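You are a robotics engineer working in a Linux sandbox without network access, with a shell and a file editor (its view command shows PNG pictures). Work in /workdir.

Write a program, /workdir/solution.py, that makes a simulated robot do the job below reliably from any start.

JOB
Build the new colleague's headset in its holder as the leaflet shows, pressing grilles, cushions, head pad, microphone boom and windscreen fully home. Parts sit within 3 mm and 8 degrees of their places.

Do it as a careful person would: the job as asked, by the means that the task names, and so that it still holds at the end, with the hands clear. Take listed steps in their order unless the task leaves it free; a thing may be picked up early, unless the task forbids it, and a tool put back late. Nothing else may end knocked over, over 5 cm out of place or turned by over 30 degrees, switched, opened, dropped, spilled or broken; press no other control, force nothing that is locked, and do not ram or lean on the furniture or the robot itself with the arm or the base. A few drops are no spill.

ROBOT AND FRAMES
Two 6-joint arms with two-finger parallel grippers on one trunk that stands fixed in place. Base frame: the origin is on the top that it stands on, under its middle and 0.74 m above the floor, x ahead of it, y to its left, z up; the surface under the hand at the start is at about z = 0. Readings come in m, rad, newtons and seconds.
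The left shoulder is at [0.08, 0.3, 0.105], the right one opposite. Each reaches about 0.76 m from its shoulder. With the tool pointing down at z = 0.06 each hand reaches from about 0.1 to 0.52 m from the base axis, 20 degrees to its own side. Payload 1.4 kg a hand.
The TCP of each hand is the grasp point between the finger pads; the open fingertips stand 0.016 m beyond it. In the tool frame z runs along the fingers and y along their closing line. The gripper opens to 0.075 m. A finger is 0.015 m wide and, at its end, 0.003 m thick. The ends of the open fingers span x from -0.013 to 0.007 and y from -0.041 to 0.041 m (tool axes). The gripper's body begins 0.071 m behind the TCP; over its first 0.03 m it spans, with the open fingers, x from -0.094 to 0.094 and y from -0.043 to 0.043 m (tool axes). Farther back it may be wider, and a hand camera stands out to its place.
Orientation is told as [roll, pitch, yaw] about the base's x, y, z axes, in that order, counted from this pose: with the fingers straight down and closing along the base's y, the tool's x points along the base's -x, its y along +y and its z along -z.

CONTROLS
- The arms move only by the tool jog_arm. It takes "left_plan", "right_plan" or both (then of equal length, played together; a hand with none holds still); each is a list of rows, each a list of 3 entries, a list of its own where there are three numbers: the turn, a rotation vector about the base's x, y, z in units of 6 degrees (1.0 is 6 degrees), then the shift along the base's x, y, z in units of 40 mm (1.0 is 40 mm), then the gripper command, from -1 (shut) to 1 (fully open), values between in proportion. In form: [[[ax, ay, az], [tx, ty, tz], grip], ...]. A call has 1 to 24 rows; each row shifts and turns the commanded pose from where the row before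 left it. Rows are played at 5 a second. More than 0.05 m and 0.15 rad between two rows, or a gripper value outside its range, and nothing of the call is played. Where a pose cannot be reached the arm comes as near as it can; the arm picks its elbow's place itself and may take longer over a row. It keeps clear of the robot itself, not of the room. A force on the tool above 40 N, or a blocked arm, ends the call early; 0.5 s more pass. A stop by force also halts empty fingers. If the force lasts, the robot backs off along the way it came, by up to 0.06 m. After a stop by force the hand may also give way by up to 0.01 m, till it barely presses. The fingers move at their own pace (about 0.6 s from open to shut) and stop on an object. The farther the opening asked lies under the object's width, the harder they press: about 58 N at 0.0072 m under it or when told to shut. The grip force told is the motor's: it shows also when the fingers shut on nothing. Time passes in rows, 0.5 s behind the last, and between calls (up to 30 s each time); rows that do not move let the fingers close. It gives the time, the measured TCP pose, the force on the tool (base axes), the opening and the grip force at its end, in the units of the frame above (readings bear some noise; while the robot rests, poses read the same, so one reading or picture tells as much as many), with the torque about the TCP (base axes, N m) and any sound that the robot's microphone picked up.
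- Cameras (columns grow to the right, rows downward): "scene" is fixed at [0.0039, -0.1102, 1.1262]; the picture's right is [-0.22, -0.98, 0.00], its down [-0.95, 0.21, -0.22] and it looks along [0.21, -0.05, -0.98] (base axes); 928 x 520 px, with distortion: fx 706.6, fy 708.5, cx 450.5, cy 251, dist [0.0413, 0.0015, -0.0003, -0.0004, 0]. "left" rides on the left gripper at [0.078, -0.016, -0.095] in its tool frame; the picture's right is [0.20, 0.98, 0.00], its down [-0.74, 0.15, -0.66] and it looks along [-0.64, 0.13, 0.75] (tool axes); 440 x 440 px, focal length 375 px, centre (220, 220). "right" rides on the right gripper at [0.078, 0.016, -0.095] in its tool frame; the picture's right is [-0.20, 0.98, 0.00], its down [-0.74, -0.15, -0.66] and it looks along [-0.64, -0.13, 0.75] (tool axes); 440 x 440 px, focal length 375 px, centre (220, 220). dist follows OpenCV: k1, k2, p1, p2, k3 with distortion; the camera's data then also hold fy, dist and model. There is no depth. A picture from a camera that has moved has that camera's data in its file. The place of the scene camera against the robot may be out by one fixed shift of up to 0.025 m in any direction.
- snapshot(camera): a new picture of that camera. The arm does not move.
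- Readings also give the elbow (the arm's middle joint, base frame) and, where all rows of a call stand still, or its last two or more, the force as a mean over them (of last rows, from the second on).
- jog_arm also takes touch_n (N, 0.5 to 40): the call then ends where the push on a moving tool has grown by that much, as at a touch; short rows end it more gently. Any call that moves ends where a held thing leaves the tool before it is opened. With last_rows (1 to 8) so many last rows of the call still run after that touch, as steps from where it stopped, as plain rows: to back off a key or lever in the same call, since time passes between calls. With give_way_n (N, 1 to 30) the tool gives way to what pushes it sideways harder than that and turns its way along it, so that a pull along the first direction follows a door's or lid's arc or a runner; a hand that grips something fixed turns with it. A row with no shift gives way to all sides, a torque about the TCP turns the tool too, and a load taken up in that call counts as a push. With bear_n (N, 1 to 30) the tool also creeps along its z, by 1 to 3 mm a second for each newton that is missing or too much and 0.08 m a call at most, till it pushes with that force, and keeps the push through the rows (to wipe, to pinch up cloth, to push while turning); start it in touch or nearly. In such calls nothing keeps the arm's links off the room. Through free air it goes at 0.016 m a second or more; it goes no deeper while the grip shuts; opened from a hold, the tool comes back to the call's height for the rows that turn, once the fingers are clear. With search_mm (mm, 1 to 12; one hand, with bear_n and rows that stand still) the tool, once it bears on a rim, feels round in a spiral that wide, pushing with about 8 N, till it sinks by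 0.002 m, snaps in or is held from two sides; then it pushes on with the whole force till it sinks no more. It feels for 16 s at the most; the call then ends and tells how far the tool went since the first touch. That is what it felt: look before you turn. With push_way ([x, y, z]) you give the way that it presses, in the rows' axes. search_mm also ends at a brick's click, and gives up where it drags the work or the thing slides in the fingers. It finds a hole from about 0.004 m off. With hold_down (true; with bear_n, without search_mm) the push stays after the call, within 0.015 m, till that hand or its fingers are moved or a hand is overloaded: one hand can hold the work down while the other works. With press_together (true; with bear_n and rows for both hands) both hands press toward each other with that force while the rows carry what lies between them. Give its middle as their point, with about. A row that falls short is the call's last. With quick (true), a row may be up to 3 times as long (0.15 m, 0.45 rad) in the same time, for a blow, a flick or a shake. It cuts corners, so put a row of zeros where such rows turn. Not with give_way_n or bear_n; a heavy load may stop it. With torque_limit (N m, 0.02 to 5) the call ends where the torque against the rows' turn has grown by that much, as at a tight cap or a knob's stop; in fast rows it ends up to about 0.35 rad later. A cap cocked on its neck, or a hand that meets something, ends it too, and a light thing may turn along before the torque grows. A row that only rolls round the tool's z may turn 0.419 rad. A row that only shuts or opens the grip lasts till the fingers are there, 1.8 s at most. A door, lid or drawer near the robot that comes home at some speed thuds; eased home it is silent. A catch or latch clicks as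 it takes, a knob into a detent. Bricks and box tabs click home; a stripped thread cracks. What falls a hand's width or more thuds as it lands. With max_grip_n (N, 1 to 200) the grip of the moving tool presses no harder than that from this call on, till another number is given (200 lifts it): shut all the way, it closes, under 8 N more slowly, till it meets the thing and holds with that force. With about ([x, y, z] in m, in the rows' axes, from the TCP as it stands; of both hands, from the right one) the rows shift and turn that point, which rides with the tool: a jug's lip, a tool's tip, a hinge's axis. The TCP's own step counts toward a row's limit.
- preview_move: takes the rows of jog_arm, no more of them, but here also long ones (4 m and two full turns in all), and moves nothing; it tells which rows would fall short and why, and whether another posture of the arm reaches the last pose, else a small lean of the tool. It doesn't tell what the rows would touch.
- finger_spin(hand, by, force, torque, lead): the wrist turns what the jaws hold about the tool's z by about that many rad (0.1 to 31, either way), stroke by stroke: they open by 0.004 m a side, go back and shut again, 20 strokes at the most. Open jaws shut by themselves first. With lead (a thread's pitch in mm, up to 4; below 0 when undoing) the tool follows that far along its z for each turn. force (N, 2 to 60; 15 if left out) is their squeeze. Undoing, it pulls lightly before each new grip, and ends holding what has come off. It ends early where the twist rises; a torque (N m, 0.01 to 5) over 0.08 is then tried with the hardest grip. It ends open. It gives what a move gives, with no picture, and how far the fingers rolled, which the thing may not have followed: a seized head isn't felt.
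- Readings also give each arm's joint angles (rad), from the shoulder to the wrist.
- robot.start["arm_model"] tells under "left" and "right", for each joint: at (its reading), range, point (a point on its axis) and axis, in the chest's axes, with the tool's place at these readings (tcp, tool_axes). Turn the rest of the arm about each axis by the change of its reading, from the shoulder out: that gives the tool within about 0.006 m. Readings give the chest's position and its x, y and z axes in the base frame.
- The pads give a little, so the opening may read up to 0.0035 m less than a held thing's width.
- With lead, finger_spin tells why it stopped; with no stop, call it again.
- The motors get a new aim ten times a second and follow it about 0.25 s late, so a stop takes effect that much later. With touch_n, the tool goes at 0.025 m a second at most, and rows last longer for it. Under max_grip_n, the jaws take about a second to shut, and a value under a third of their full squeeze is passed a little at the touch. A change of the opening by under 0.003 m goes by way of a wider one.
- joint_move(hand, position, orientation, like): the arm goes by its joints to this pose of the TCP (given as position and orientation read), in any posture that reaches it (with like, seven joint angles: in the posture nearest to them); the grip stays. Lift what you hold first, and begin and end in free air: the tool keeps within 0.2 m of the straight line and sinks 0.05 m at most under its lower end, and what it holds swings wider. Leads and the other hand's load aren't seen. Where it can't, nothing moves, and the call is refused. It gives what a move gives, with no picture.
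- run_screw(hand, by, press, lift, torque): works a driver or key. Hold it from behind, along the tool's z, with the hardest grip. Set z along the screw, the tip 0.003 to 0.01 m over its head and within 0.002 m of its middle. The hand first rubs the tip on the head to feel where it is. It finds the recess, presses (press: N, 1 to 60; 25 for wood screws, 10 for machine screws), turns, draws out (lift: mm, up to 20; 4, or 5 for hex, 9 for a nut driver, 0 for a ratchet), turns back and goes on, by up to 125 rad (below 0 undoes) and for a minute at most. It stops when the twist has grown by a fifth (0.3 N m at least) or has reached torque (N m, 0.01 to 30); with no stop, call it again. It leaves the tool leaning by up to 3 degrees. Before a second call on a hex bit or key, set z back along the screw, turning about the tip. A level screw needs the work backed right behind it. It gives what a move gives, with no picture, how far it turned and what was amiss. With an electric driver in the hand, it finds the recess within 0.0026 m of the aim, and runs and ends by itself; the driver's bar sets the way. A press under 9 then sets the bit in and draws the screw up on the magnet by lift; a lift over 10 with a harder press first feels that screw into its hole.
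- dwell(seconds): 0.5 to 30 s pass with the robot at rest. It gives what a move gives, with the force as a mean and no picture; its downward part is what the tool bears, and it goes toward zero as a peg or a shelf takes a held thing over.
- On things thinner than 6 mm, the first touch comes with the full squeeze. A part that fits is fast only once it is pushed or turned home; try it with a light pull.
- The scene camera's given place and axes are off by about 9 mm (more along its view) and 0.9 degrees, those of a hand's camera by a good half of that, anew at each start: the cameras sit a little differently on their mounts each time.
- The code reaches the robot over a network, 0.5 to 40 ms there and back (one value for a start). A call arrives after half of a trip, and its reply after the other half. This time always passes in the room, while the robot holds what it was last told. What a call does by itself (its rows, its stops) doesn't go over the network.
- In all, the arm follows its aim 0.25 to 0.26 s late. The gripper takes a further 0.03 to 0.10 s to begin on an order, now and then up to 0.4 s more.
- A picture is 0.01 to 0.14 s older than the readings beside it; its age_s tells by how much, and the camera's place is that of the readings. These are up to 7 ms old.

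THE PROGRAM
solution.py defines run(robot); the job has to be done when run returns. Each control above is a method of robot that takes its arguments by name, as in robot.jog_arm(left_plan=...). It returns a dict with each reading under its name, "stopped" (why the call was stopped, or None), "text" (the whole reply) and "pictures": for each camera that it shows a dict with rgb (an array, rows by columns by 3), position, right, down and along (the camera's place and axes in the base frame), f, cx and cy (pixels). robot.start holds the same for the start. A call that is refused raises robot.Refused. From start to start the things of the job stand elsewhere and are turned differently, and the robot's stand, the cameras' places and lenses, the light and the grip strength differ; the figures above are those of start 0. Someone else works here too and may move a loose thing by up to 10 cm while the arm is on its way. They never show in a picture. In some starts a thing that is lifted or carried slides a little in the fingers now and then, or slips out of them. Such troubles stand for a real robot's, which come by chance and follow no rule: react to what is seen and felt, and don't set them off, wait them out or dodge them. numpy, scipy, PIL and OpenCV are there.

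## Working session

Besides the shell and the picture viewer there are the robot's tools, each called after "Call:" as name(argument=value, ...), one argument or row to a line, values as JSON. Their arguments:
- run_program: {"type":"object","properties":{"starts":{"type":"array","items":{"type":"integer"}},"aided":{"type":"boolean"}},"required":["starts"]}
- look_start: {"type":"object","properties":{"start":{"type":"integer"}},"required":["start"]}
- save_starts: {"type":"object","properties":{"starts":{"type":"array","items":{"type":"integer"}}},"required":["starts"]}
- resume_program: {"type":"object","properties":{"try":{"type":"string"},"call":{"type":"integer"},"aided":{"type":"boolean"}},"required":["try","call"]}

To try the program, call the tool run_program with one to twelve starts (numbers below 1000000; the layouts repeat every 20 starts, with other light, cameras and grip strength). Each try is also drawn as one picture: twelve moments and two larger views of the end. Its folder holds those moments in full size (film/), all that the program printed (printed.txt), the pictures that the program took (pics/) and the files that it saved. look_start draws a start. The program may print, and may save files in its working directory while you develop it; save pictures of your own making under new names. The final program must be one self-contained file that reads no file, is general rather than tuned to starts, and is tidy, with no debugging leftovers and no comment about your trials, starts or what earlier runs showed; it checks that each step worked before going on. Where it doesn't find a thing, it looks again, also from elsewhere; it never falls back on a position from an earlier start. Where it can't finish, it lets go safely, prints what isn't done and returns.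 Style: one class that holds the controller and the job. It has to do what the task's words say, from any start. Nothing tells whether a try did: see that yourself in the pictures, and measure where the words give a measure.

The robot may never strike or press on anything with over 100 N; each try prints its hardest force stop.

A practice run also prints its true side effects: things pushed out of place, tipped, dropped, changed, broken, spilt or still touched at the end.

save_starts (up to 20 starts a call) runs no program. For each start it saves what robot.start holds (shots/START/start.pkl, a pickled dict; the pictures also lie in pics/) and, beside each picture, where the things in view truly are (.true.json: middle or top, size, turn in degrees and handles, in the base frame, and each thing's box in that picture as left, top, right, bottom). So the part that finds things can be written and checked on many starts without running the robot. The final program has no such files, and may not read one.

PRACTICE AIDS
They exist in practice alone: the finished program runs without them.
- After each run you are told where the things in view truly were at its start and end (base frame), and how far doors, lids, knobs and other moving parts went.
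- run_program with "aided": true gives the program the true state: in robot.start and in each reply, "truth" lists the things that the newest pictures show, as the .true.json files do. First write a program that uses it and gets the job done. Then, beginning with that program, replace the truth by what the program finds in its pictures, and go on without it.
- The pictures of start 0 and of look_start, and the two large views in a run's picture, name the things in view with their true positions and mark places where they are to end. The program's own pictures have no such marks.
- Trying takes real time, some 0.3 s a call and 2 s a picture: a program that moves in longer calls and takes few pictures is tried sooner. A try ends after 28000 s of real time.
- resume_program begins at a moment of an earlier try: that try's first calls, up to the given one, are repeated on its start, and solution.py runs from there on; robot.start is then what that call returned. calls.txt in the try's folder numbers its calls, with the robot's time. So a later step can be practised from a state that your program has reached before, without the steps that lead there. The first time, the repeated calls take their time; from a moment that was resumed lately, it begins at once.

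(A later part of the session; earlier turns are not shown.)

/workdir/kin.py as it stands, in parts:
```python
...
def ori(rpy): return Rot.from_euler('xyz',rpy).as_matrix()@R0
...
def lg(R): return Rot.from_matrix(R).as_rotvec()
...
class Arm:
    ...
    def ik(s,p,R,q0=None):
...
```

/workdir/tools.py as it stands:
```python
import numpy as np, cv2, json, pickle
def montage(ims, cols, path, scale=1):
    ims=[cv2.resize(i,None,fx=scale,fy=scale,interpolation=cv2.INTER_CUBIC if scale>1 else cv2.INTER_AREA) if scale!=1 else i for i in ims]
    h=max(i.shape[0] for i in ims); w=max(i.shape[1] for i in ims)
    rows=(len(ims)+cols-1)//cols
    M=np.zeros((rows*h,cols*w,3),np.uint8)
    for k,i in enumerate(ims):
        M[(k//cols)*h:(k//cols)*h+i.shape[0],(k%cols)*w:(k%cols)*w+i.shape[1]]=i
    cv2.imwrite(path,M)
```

View /workdir/v/a.png

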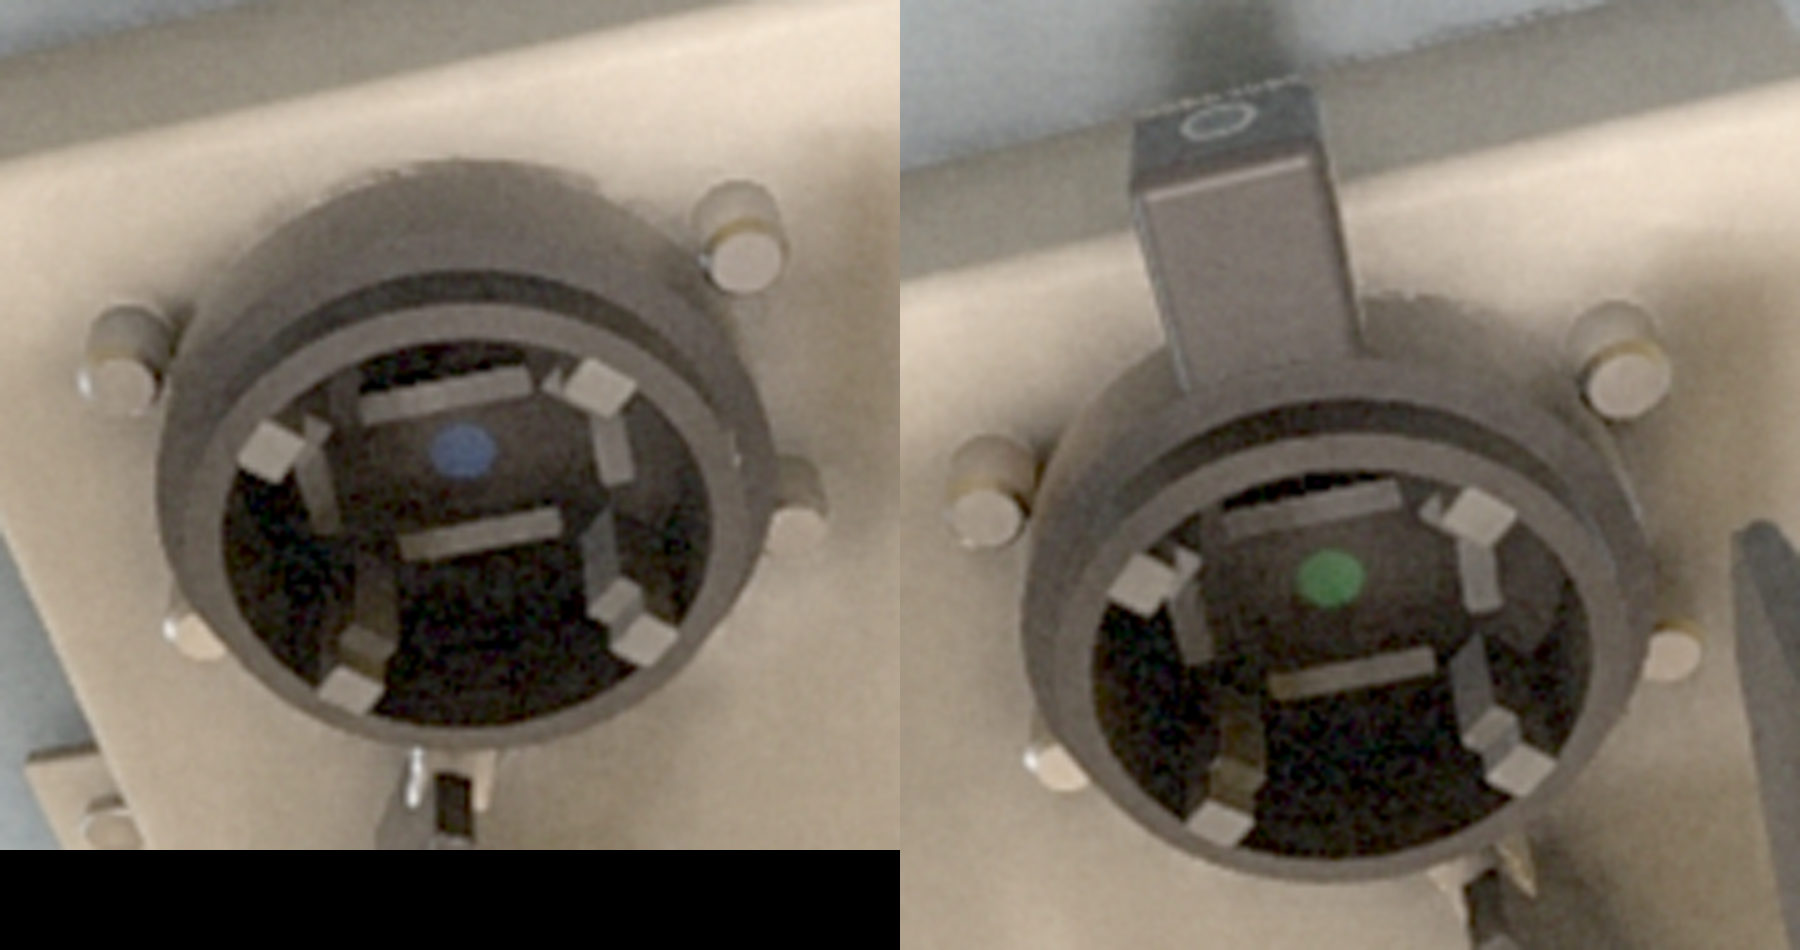

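```bash
cd /workdir; cat > explib.py <<'E'
import sys; sys.path.insert(0,'/workdir')
from kin import *
import pickle, time
np.set_printoptions(precision=4,suppress=True,linewidth=200)
class X:
    def __init__(s,robot):
        s.r=robot; s.last=robot.start; s.g={'left':1,'right':1}; s.log=[]
        st=robot.start if 'arm_model' in robot.start else pickle.load(open('/workdir/shots/0/start.pkl','rb'))
        s.arm={h:Arm(st,h) for h in ('left','right')}
    def pose(s,h): return np.array(s.last[h+'_position']),ori(s.last[h+'_orientation'])
    def q(s,h): return np.array(s.last[h+'_joint angles'])[J]
    def jog(s,h,d,w=(0,0,0),n=1,**kw):
        rows=[[list(np.array(w)/n/np.radians(6)),list(np.array(d)/n/0.04),s.g[h]]]*n
        s.last=s.r.jog_arm(**{h+'_plan':rows},**kw); return s.last
    def go(s,h,p,R,**kw):
        p0,Rc=s.pose(h)
        q,e,m=s.arm[h].ik(np.array(p),R)
        if e>1e-3 or m<0: print('UNREACH',p,e,m); return None
        d=np.array(p)-p0; w=lg(R@Rc.T)
        n=int(max(1,np.ceil(np.linalg.norm(d)/0.03),np.ceil(np.linalg.norm(w)/0.12)))
        r=s.jog(h,d,w,min(n,24),**kw)
        if r['stopped']: print('STOP',r['stopped'])
        return r
    def snap(s,h,tag=''):
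        r=s.r.snapshot(camera=h); p=r['pictures'][h]
        s.log.append(dict(tag=tag,h=h,pic=p,state={k:v for k,v in s.last.items() if k not in('pictures','text')},truth=r.get('truth')))
        return p
    def save(s): pickle.dump(dict(log=s.log,start=s.r.start),open('log.pkl','wb'))
E
cat > solution.py <<'E'
import sys; sys.path.insert(0,'/workdir')
from explib import *
def run(robot):
    x=X(robot); h='right'
    x.go(h,[0.26,-0.15,0.10],ori([0,0,0]))
    for ax in range(3):
        p0,R=x.pose(h); c=0
        for st in [1]*6+[-1]*8+[1]*2:
            d=np.zeros(3); d[ax]=st*0.001; c+=st
            r=x.jog(h,d); p,R1=x.pose(h)
            print(ax,c,np.round((p-p0)*1000,1),np.round(np.degrees(lg(R1@R.T)),2),r[h+'_ft_force'],x.q(h))
    # holder views
    for c in ([0.265,-0.145],[0.265,-0.055]):
        for yaw in (-1.0,0,1.0,2.0):
            for z,pit in ((0.075,0.3),(0.13,0.0)):
                x.go(h,[c[0],c[1],0.13],ori([0,0,yaw]))
                R=ori([0,pit,yaw])
                off=-0.03*np.array([np.cos(yaw),np.sin(yaw)])*(pit==0)*2
                if x.go(h,[c[0]+off[0],c[1]+off[1],z+0.01],R): x.snap(h,'cup')
        x.go(h,[c[0],c[1],0.13],ori([0,0,1.0]))
    x.go(h,[0.17,-0.1,0.13],ori([0,0,0])); x.snap(h,'front')
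    x.go(h,[0.19,-0.055,0.09],ori([0,-0.3,0])); x.snap(h,'front')
    x.go(h,[0.20,-0.055,0.06],ori([0,-0.6,0])); x.snap(h,'front')
    x.go(h,[0.19,-0.1,0.13],ori([0,0,0]))
    x.go(h,[0.33,-0.1,0.10],ori([0,0,0])); x.snap(h,'band')
    x.go(h,[0.40,-0.1,0.09],ori([0,0.1,0])); x.snap(h,'band')
    x.go(h,[0.38,-0.13,0.09],ori([0,0.,1.2])); x.snap(h,'band')
    x.save()
E
```

```text
(no output)
```

Call:
run_program(
  starts=[0],
  aided=true,
)

```text
start 0: the program ran to its end; ended at 97 s after 109 calls; force stops 0; side effects: none; picture: runs/004_start0/film.png
truly, at the start (base frame, m): radio board middle [0.294, 0.209, 0.006], turned 70.0 degrees; headset battery middle [0.373, -0.406, 0.006], turned 91.0 degrees; speaker middle [0.373, 0.339, 0.006], turned 99.0 degrees; speaker middle [0.272, -0.261, 0.006], turned 34.0 degrees; speaker grille middle [0.101, 0.068, 0.005], turned 65.0 degrees; ear cushion middle [0.139, 0.199, 0.013], turned -45.0 degrees; speaker grille middle [0.243, -0.574, 0.005], turned -105.0 degrees; ear cushion middle [0.135, -0.112, 0.013], turned -117.0 degrees; head pad middle [0.168, -0.237, 0.012], turned -25.0 degrees; microphone boom middle [0.302, 0.12, 0.006], turned 36.0 degrees; foam windscreen middle [0.467, -0.447, 0.011], turned 38.0 degrees; headset frame middle [0.334, -0.1, 0.041], turned -90.0 degrees; leaflet middle [0.567, -0.124, 0.133], turned -88.0 degrees
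truly, at the end (base frame, m): radio board middle [0.294, 0.209, 0.006], turned 70.0 degrees; headset battery middle [0.373, -0.406, 0.006], turned 91.0 degrees; speaker middle [0.373, 0.339, 0.006], turned 99.0 degrees; speaker grille middle [0.101, 0.068, 0.005], turned 65.0 degrees; ear cushion middle [0.139, 0.199, 0.013], turned -45.0 degrees; speaker grille middle [0.243, -0.574, 0.005], turned -105.0 degrees; ear cushion middle [0.135, -0.112, 0.013], turned -117.0 degrees; head pad middle [0.168, -0.237, 0.012], turned -25.0 degrees; microphone boom middle [0.302, 0.12, 0.006], turned 36.0 degrees; foam windscreen middle [0.467, -0.447, 0.011], turned 38.0 degrees; headset frame middle [0.334, -0.1, 0.041], turned -90.0 degrees; leaflet middle [0.567, -0.124, 0.133], turned -88.0 degrees
  -0.11 -0.11] [0.0, 0.6, 0.2] [0.56  0.066 1.859 1.218 1.566 0.562]
1 3 [-1.   2.7  0. ] [-0.   -0.11 -0.11] [0.6, 0.5, -0.5] [0.56  0.066 1.861 1.218 1.566 0.56 ]
1 2 [-0.9  2.6  0. ] [-0.   -0.11 -0.11] [-0.8, 0.4, -0.2] [0.559 0.066 1.861 1.218 1.566 0.562]
1 1 [-1.   2.5  0.1] [ 0.   -0.11 -0.  ] [0.3, 0.3, 0.1] [0.559 0.066 1.861 1.218 1.566 0.56 ]
1 0 [-0.9  2.1  0. ] [0. 0. 0.] [0.6, 0.4, 0.4] [0.557 0.065 1.861 1.218 1.566 0.557]
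1 -1 [-0.5  1.2 -0.1] [0. 0. 0.] [1.3, 0.8, 0.2] [0.555 0.065 1.861 1.218 1.566 0.555]
1 -2 [-1.2 -1.  -0.9] [-0.23  0.23  0.  ] [-0.8, 0.4, 0.0] [0.55  0.065 1.866 1.218 1.566 0.55 ]
1 -1 [-1.1 -0.7 -1. ] [-0.11  0.23  0.  ] [0.3, -0.4, -0.5] [0.55  0.065 1.866 1.218 1.566 0.552]
1 0 [-1.6 -0.5 -0.8] [-0.23  0.23  0.06] [0.6, -0.7, -0.1] [0.552 0.065 1.866 1.218 1.566 0.552]
2 1 [0.  0.1 0. ] [0. 0. 0.] [-0.6, -1.2, 0.9] [0.552 0.065 1.866 1.218 1.566 0.552]
2 2 [-0.3 -0.2  0.1] [-0.    0.06 -0.  ] [0.6, -0.2, -0.9] [0.552 0.065 1.866 1.22  1.566 0.552]
2 3 [-0.3 -0.1  0.7] [-0.    0.06 -0.  ] [-0.7, 0.5, -0.4] [0.553 0.065 1.862 1.223 1.566 0.552]
2 4 [ 0.  -0.4  2.1] [-0.11  0.06 -0.06] [0.4, -0.2, -1.5] [0.552 0.065 1.859 1.229 1.566 0.552]
2 5 [0.9 0.3 4.3] [ 0.11 -0.11 -0.06] [0.6, 0.5, -0.4] [0.552 0.065 1.85  1.234 1.566 0.552]
2 6 [0.5 0.3 4.3] [0. 0. 0.] [0.8, -0.4, -0.3] [0.552 0.065 1.85  1.236 1.566 0.552]
2 5 [0.6 0.3 4.3] [0. 0. 0.] [-0.3, -0.1, -0.3] [0.552 0.065 1.85  1.236 1.566 0.552]
2 4 [0.6 0.9 4.1] [ 0.11 -0.11  0.17] [-0.1, -0.1, 0.7] [0.555 0.065 1.85  1.234 1.566 0.552]
2 3 [0.7 0.7 4.1] [ 0.11 -0.11  0.06] [-0.5, -1.2, -0.4] [0.553 0.065 1.85  1.234 1.566 0.552]
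2 2 [1.  0.5 4.1] [ 0.11 -0.11  0.06] [0.7, 0.2, 1.5] [0.552 0.065 1.85  1.232 1.566 0.552]
2 1 [0.5 0.7 1.8] [ 0.11 -0.11  0.06] [-0.5, -0.5, 1.2] [0.553 0.065 1.857 1.225 1.566 0.552]
2 0 [1.  0.5 1.5] [ 0.23 -0.23 -0.06] [0.1, 0.3, 0.1] [0.552 0.065 1.859 1.222 1.566 0.552]
2 -1 [ 0.4  0.1 -0.1] [ 0.11 -0.11  0.06] [0.4, 1.1, 1.2] [0.552 0.065 1.866 1.216 1.566 0.552]
2 -2 [ 0.3  0.1 -0.1] [ 0.11 -0.11  0.06] [0.3, -0.3, -0.6] [0.553 0.065 1.866 1.216 1.566 0.552]
2 -1 [ 0.3  0.1 -0.2] [ 0.11 -0.11  0.06] [0.1, -0.1, 0.0] [0.553 0.065 1.866 1.216 1.566 0.552]
2 0 [ 0.2  0.2 -0.1] [ 0.11 -0.11  0.06] [-0.3, 0.4, 0.5] [0.553 0.065 1.866 1.216 1.566 0.552]
UNREACH [np.float64(0.265), np.float64(-0.055), 0.08499999999999999] 4.987089284072948e-08 -0.03970420628812654
UNREACH [0.4, -0.1, 0.09] 1.0818308127037132e-06 -0.0039542830793379835
```

```bash
cd /workdir; head -20 runs/004_start0/printed.txt | cut -c1-60; python3 -c "
from tools import *
L=pickle.load(open('runs/004_start0/log.pkl','rb'))['log']
g=lambda x:(255*(x/255.)**0.7).astype('uint8')
ims=[]
for k,l in enumerate(L):
    i=g(l['pic']['rgb'][...,::-1]).copy(); cv2.putText(i,str(k),(5,25),0,1,(0,255,255),2); ims.append(i)
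print(len(ims))
montage(ims,5,'v/a.png',0.9)
"
```

```text
0 1 [-0.2  0.   0. ] [-0.    0.11  0.06] [0.4, 0.0, -0.6] [0
0 2 [ 0.  -0.2  0. ] [-0.    0.11 -0.  ] [-0.3, -0.1, 0.3] [
0 3 [ 0.2 -0.8 -0.2] [-0.    0.11 -0.11] [-0.9, -0.3, 0.4] [
0 4 [ 0.8 -0.1  0.5] [ 0.11  0.   -0.12] [-1.0, -1.5, 0.1] [
0 5 [ 1.5 -0.4  0.6] [ 0.11 -0.11 -0.23] [-0.2, 0.1, 0.2] [0
0 6 [ 1.4 -0.4  0.7] [ 0.11 -0.11 -0.23] [0.0, 0.9, -0.4] [0
0 5 [ 1.5 -0.4  0.7] [ 0.11 -0.11 -0.23] [-0.4, 0.4, -0.5] [
0 4 [ 1.2 -0.2  0.9] [ 0.11 -0.11 -0.12] [-0.7, -0.1, 0.3] [
0 3 [1.  0.5 0.8] [ 0.11 -0.11 -0.  ] [0.5, -0.1, 0.1] [0.54
0 2 [1.1 0.3 0.8] [ 0.11 -0.11 -0.12] [-0.3, 0.4, -0.3] [0.5
0 1 [0.5 0.9 1. ] [ 0.11 -0.11 -0.  ] [1.1, 0.4, 0.2] [0.548
0 0 [-0.6  0.9  1.4] [ 0.23 -0.23 -0.  ] [1.2, 0.5, -0.2] [0
0 -1 [-1.1  0.6  1.5] [ 0.23 -0.23 -0.  ] [0.8, -0.1, 0.4] [
0 -2 [-1.   0.6  1.5] [ 0.23 -0.23 -0.  ] [1.3, 0.2, 0.6] [0
0 -1 [-1.1  0.6  1.5] [ 0.23 -0.23 -0.  ] [0.5, 1.0, 1.1] [0
0 0 [-0.9  0.6  1.5] [ 0.23 -0.23 -0.12] [0.8, 0.3, 0.0] [0.
1 1 [-0.1  0.2 -0.1] [0. 0. 0.] [0.0, -0.2, -0.3] [0.552 0.0
1 2 [-0.1  0.2 -0.1] [0. 0. 0.] [1.4, 0.0, 0.1] [0.552 0.066
1 3 [-0.6  1.1 -0.2] [0.   0.   0.11] [0.2, -0.5, -0.5] [0.5
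1 4 [-1.3  2.5 -0.1] [0.   0.   0.11] [0.2, 0.3, 0.7] [0.56 
21
```

View /workdir/v/a.png

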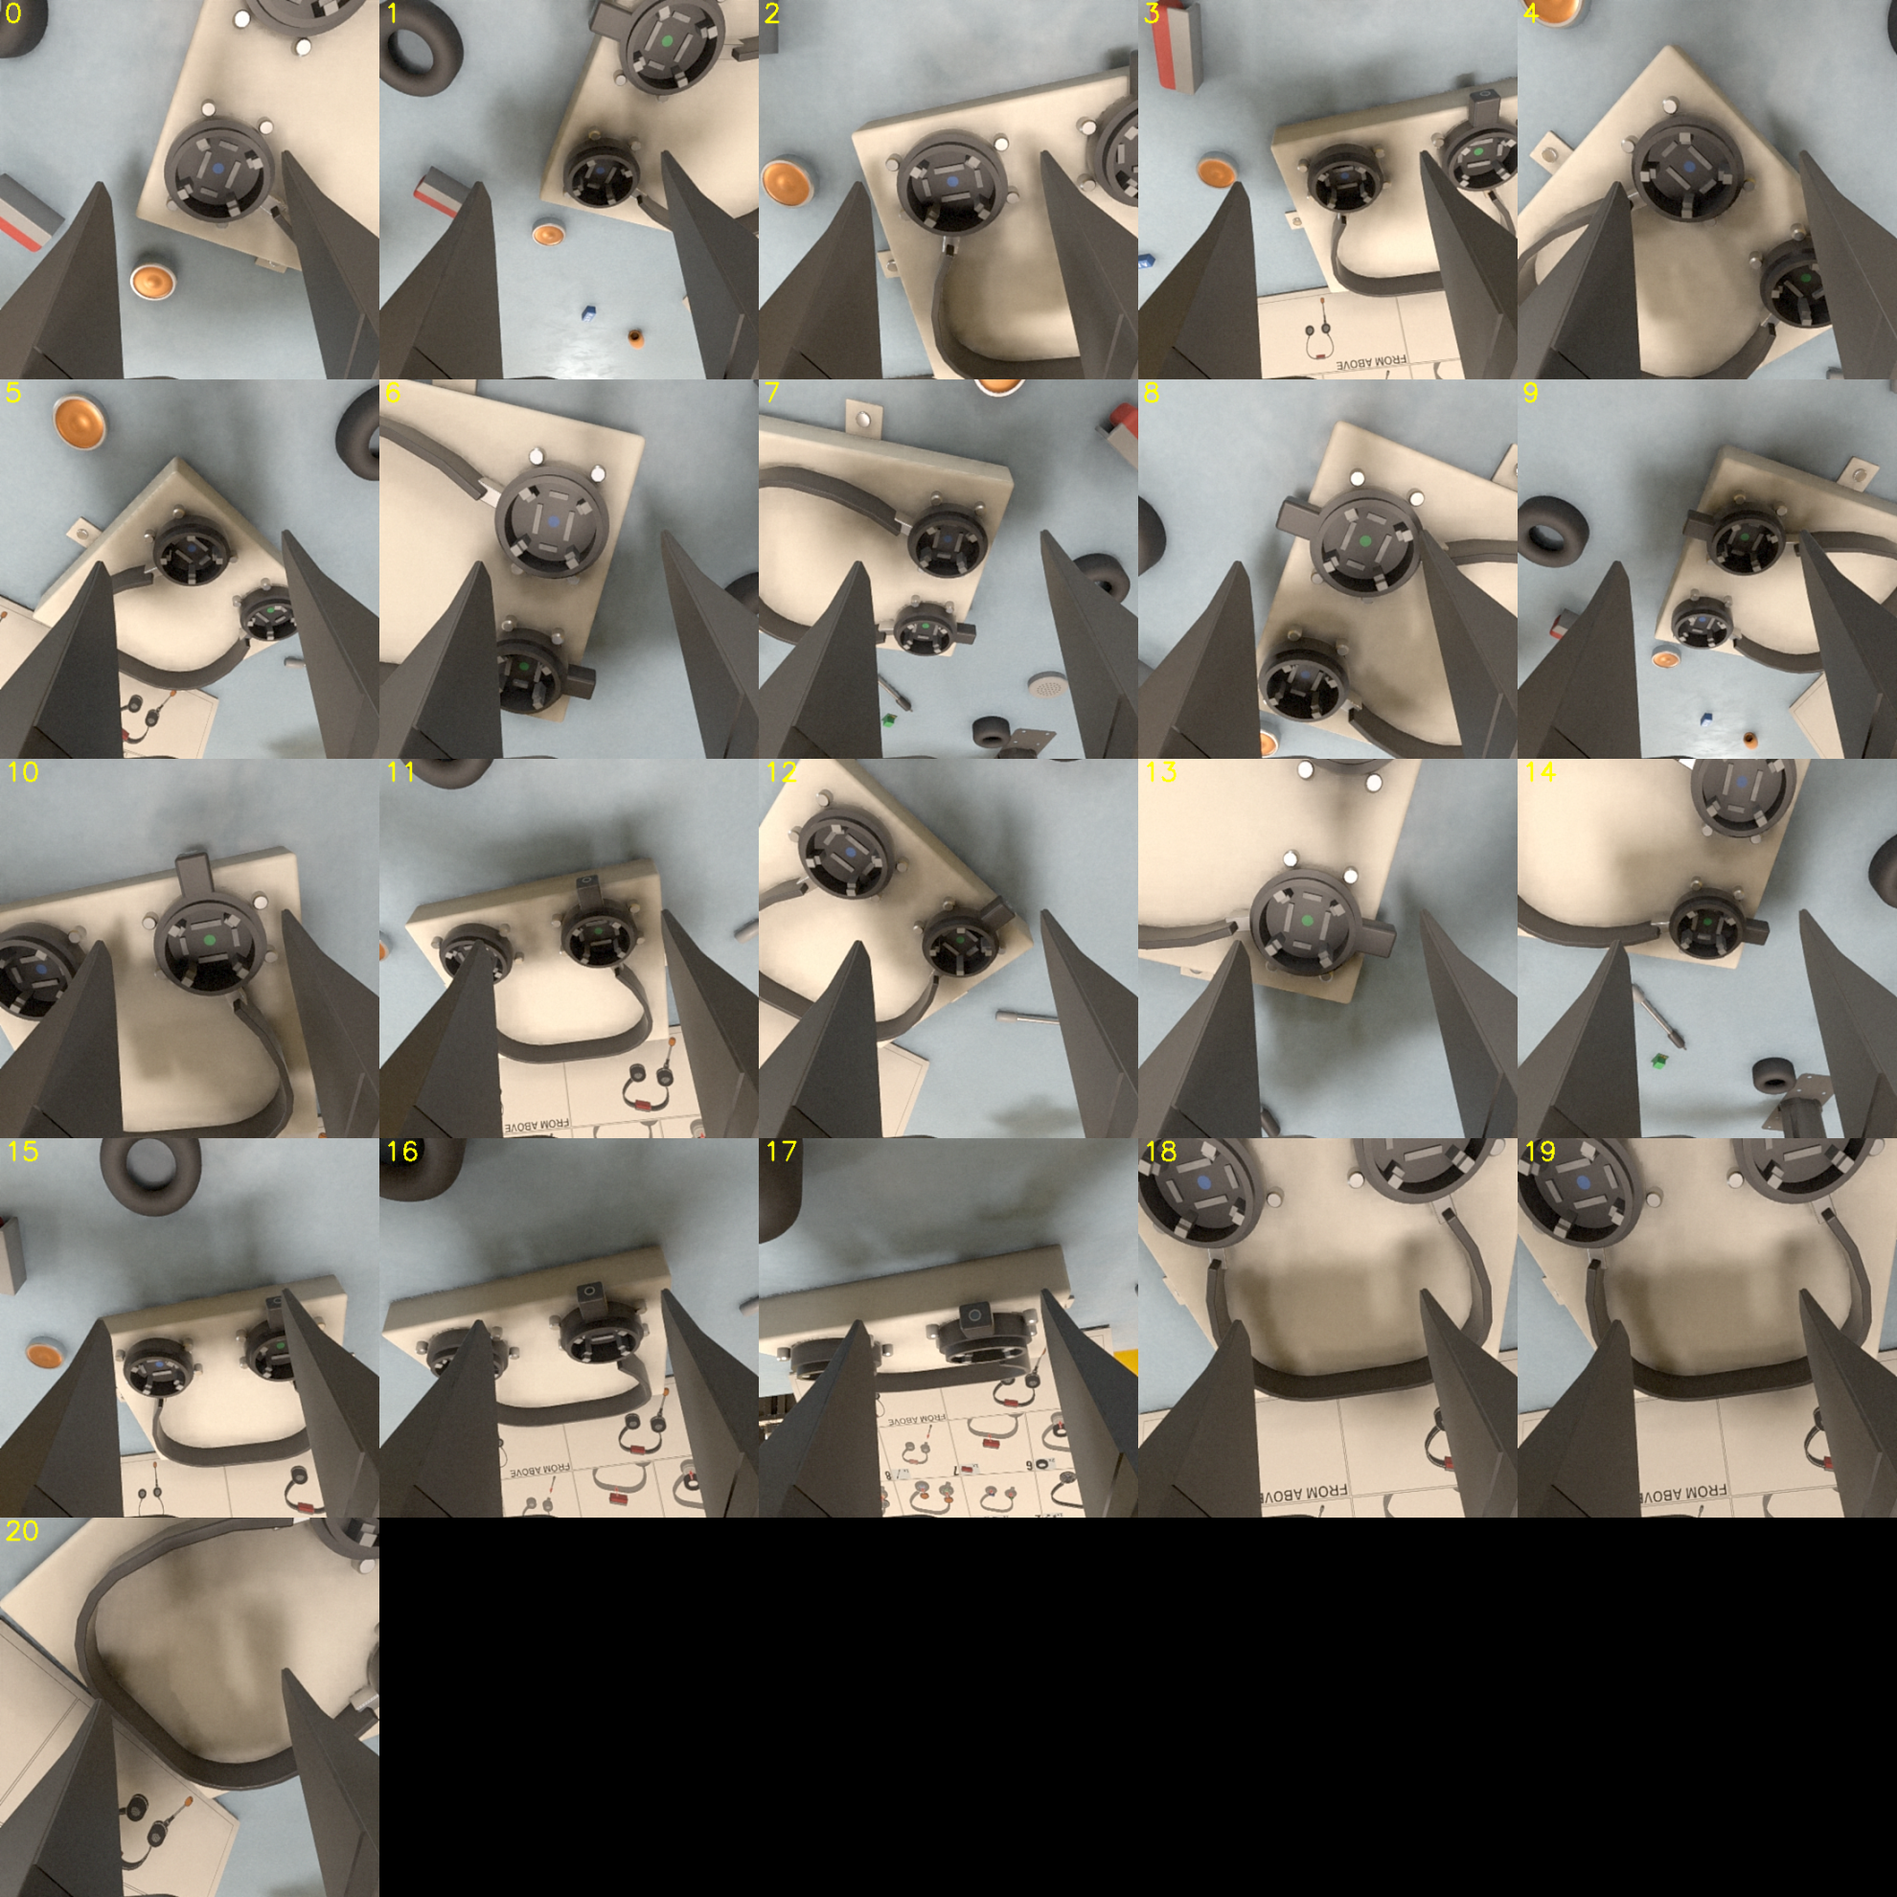

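```bash
cd /workdir; cat > solution.py <<'E'
import sys; sys.path.insert(0,'/workdir')
from explib import *
def run(robot):
    x=X(robot)
    T=robot.start['truth']; print(type(T), T if not isinstance(T,list) else T[0])
    things=T if isinstance(T,list) else T['things']
    seen=set()
    for t in things:
        n=t['name']; c=np.array(t['centre'])
        if n in('leaflet','headset frame') or n in seen: continue
        seen.add(n)
        h='left' if c[1]>0 else 'right'
        b=np.array([0.06,0.3 if h=='left' else -0.3])
        az=np.arctan2(c[1]-b[1],c[0]-b[0])
        for dy,pit in ((0,0.3),(0,-0.45),(0.8,-0.3),(1.6,-0.3),(-0.8,-0.3),(-1.6,-0.3)):
            R=ori([0,pit,az+dy]); cam=np.array([0.078,-0.016 if h=='left' else 0.016,-0.095])
            al=R@(-cam/np.linalg.norm(cam))
            p=c-al*(0.045 if pit>0 else 0.06)
            p[2]=max(p[2],0.05)
            p0,_=x.pose(h)
            if dy==0 and pit>0:
                x.go(h,[p0[0],p0[1],0.11],ori([0,0,np.arctan2(p0[1]-b[1],p0[0]-b[0])]))
                x.go(h,[p[0],p[1],0.11],ori([0,0,az]))
            if x.go(h,p,R): x.snap(h,n)
        x.go(h,[c[0],c[1],0.10],ori([0,0,az]))
    x.save()
E
```

```text
(no output)
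```

Call:
run_program(
  starts=[0],
  aided=true,
)

```text
start 0: the program ran to its end; ended at 126 s after 114 calls; force stops 0; side effects: headset leaflet is still touched; picture: runs/005_start0/film.png
truly, at the start (base frame, m): radio board middle [0.294, 0.209, 0.006], turned 70.0 degrees; headset battery middle [0.373, -0.406, 0.006], turned 91.0 degrees; speaker middle [0.373, 0.339, 0.006], turned 99.0 degrees; speaker middle [0.272, -0.261, 0.006], turned 34.0 degrees; speaker grille middle [0.101, 0.068, 0.005], turned 65.0 degrees; ear cushion middle [0.139, 0.199, 0.013], turned -45.0 degrees; speaker grille middle [0.243, -0.574, 0.005], turned -105.0 degrees; ear cushion middle [0.135, -0.112, 0.013], turned -117.0 degrees; head pad middle [0.168, -0.237, 0.012], turned -25.0 degrees; microphone boom middle [0.302, 0.12, 0.006], turned 36.0 degrees; foam windscreen middle [0.467, -0.447, 0.011], turned 38.0 degrees; headset frame middle [0.334, -0.1, 0.041], turned -90.0 degrees; leaflet middle [0.567, -0.124, 0.133], turned -88.0 degrees
truly, at the end (base frame, m): radio board middle [0.294, 0.209, 0.006], turned 70.0 degrees; headset battery middle [0.373, -0.406, 0.006], turned 91.0 degrees; speaker middle [0.272, -0.261, 0.006], turned 34.0 degrees; speaker grille middle [0.101, 0.068, 0.005], turned 65.0 degrees; ear cushion middle [0.139, 0.199, 0.013], turned -45.0 degrees; speaker grille middle [0.243, -0.574, 0.005], turned -105.0 degrees; ear cushion middle [0.135, -0.112, 0.013], turned -117.0 degrees; head pad middle [0.168, -0.237, 0.012], turned -25.0 degrees; microphone boom middle [0.302, 0.12, 0.006], turned 36.0 degrees; foam windscreen middle [0.467, -0.447, 0.011], turned 38.0 degrees; headset frame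 middle [0.334, -0.1, 0.041], turned -90.0 degrees; leaflet middle [0.576, -0.127, 0.133], turned -85.0 degrees
<class 'list'> {'name': 'radio board', 'centre': [0.294, 0.209, 0.006], 'size': [0.024, 0.016, 0.011], 'yaw': 70.0, 'tilt': 0, 'foot_top_z': [0.0, 0.011]}
UNREACH [ 0.1877 -0.2832  0.05  ] 4.06173429071946e-07 -0.005517589684340685
UNREACH [np.float64(0.4531158465520303), np.float64(-0.43580954778885034), 0.11] 5.567276195502443e-07 -0.07675777710285248
UNREACH [ 0.4531 -0.4358  0.0523] 0.01907156289349503 -0.26110251013693997
UNREACH [np.float64(0.467), np.float64(-0.447), 0.1] 3.654937698333029e-06 -0.16995098644714823
```

```bash
cd /workdir; cat >> tools.py <<'E'
def proj(pic,P):
    P=np.atleast_2d(P)-pic['position']
    z=P@pic['along']
    return np.c_[pic['cx']+pic['f']*(P@pic['right'])/z,pic['cy']+pic.get('fy',pic['f'])*(P@pic['down'])/z]
def crop(im,c,r):
    return cv2.getRectSubPix(np.ascontiguousarray(im),(2*r,2*r),(float(int(c[0]))-.5,float(int(c[1]))-.5))
gam=lambda x,g=0.7:(255*(x/255.)**g).astype('uint8')
E
python3 -c "
from tools import *
L=pickle.load(open('runs/005_start0/log.pkl','rb'))['log']
ims={}
for k,l in enumerate(L):
    t=[t for t in l['truth'] if t['name']==l['tag'] and 'box' in t]
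    if not t: continue
    t=min(t,key=lambda t:abs(t['box'][0]+t['box'][2]-440)+abs(t['box'][1]+t['box'][3]-440))
    b=t['box']; r={'radio board':40,'headset battery':40,'foam windscreen':45,'speaker':50,'microphone boom':130}.get(l['tag'],70)
    i=cv2.resize(crop(gam(l['pic']['rgb'][...,::-1]),((b[0]+b[2])/2,(b[1]+b[3])/2),r),(320,320),interpolation=cv2.INTER_CUBIC)[::-1,::-1].copy(); cv2.putText(i,str(k),(5,25),0,1,(0,255,255),2); ims.setdefault(l['tag'],[]).append(i)
A=[]
for n,v in ims.items(): A+= (v+[v[0]*0]*6)[:6]
montage(A[:24],6,'v/a.png');montage(A[24:],6,'v/b.png')
"
```

```text
Traceback (most recent call last):
  File "<string>", line 13, in <module>
    montage(A[:24],6,'v/a.png');montage(A[24:],6,'v/b.png')
    ~~~~~~~^^^^^^^^^^^^^^^^^^^^
  File "/workdir/tools.py", line 4, in montage
    h=max(i.shape[0] for i in ims); w=max(i.shape[1] for i in ims)
ValueError: max() iterable argument is empty
```

View /workdir/v/a.png

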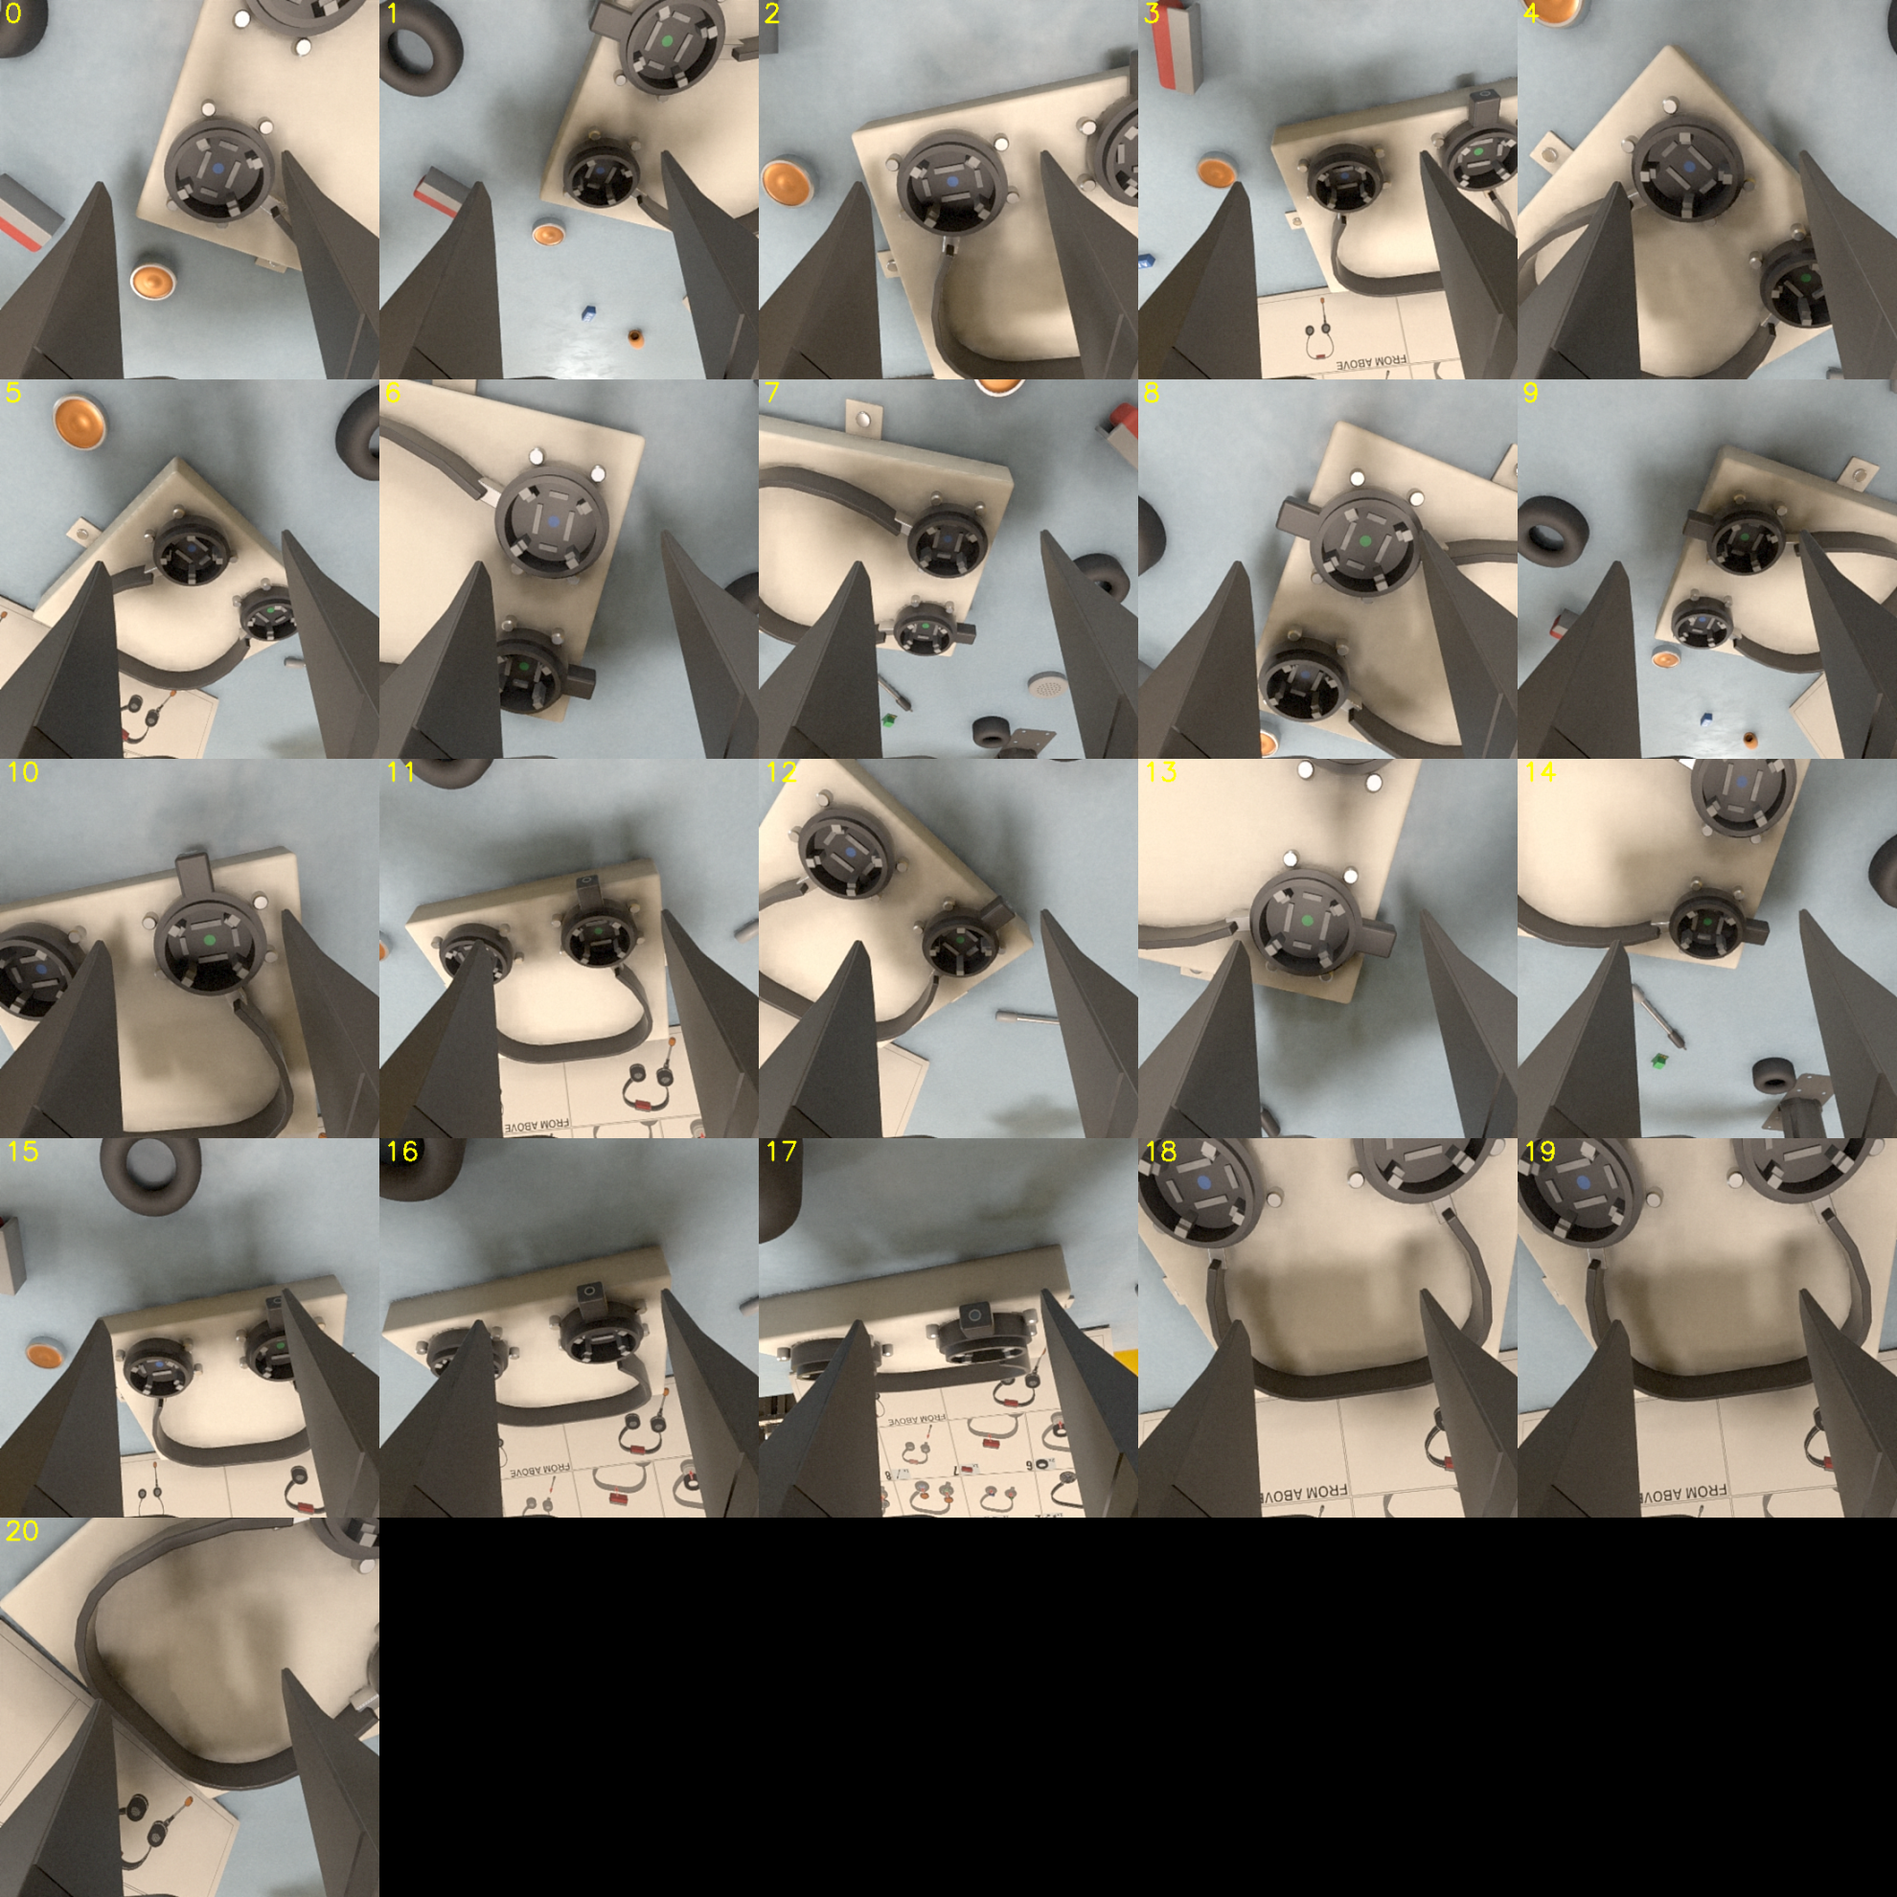

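View /workdir/v/b.png

```text
The path /workdir/v/b.png does not exist. Please provide a valid path.
```

```bash
cd /workdir; python3 -c "
from tools import *
L=pickle.load(open('runs/005_start0/log.pkl','rb'))['log']
print(L[0]['truth'][0], len(L[0]['truth']))
ims={}
for k,l in enumerate(L):
    t=[proj(l['pic'],t['centre'])[0] for t in l['truth'] if t['name']==l['tag']]
    if not t: continue
    b=min(t,key=lambda t:np.abs(t-220).sum())
    r={'radio board':45,'headset battery':45,'foam windscreen':50,'speaker':55,'microphone boom':140}.get(l['tag'],80)
    i=cv2.resize(crop(gam(l['pic']['rgb'][...,::-1]),b,r),(300,300),interpolation=cv2.INTER_CUBIC)[::-1,::-1].copy(); cv2.putText(i,str(k),(5,25),0,1,(0,255,255),2); ims.setdefault(l['tag'],[]).append(i)
A=[]
for n,v in ims.items(): A+= (v+[v[0]*0]*6)[:6]
montage(A[:24],6,'v/a.png');montage(A[24:],6,'v/b.png')
"
```

```text
{'name': 'radio board', 'centre': [0.294, 0.209, 0.006], 'size': [0.024, 0.016, 0.011], 'yaw': 70.0, 'tilt': 0, 'foot_top_z': [0.0, 0.011]} 13
```

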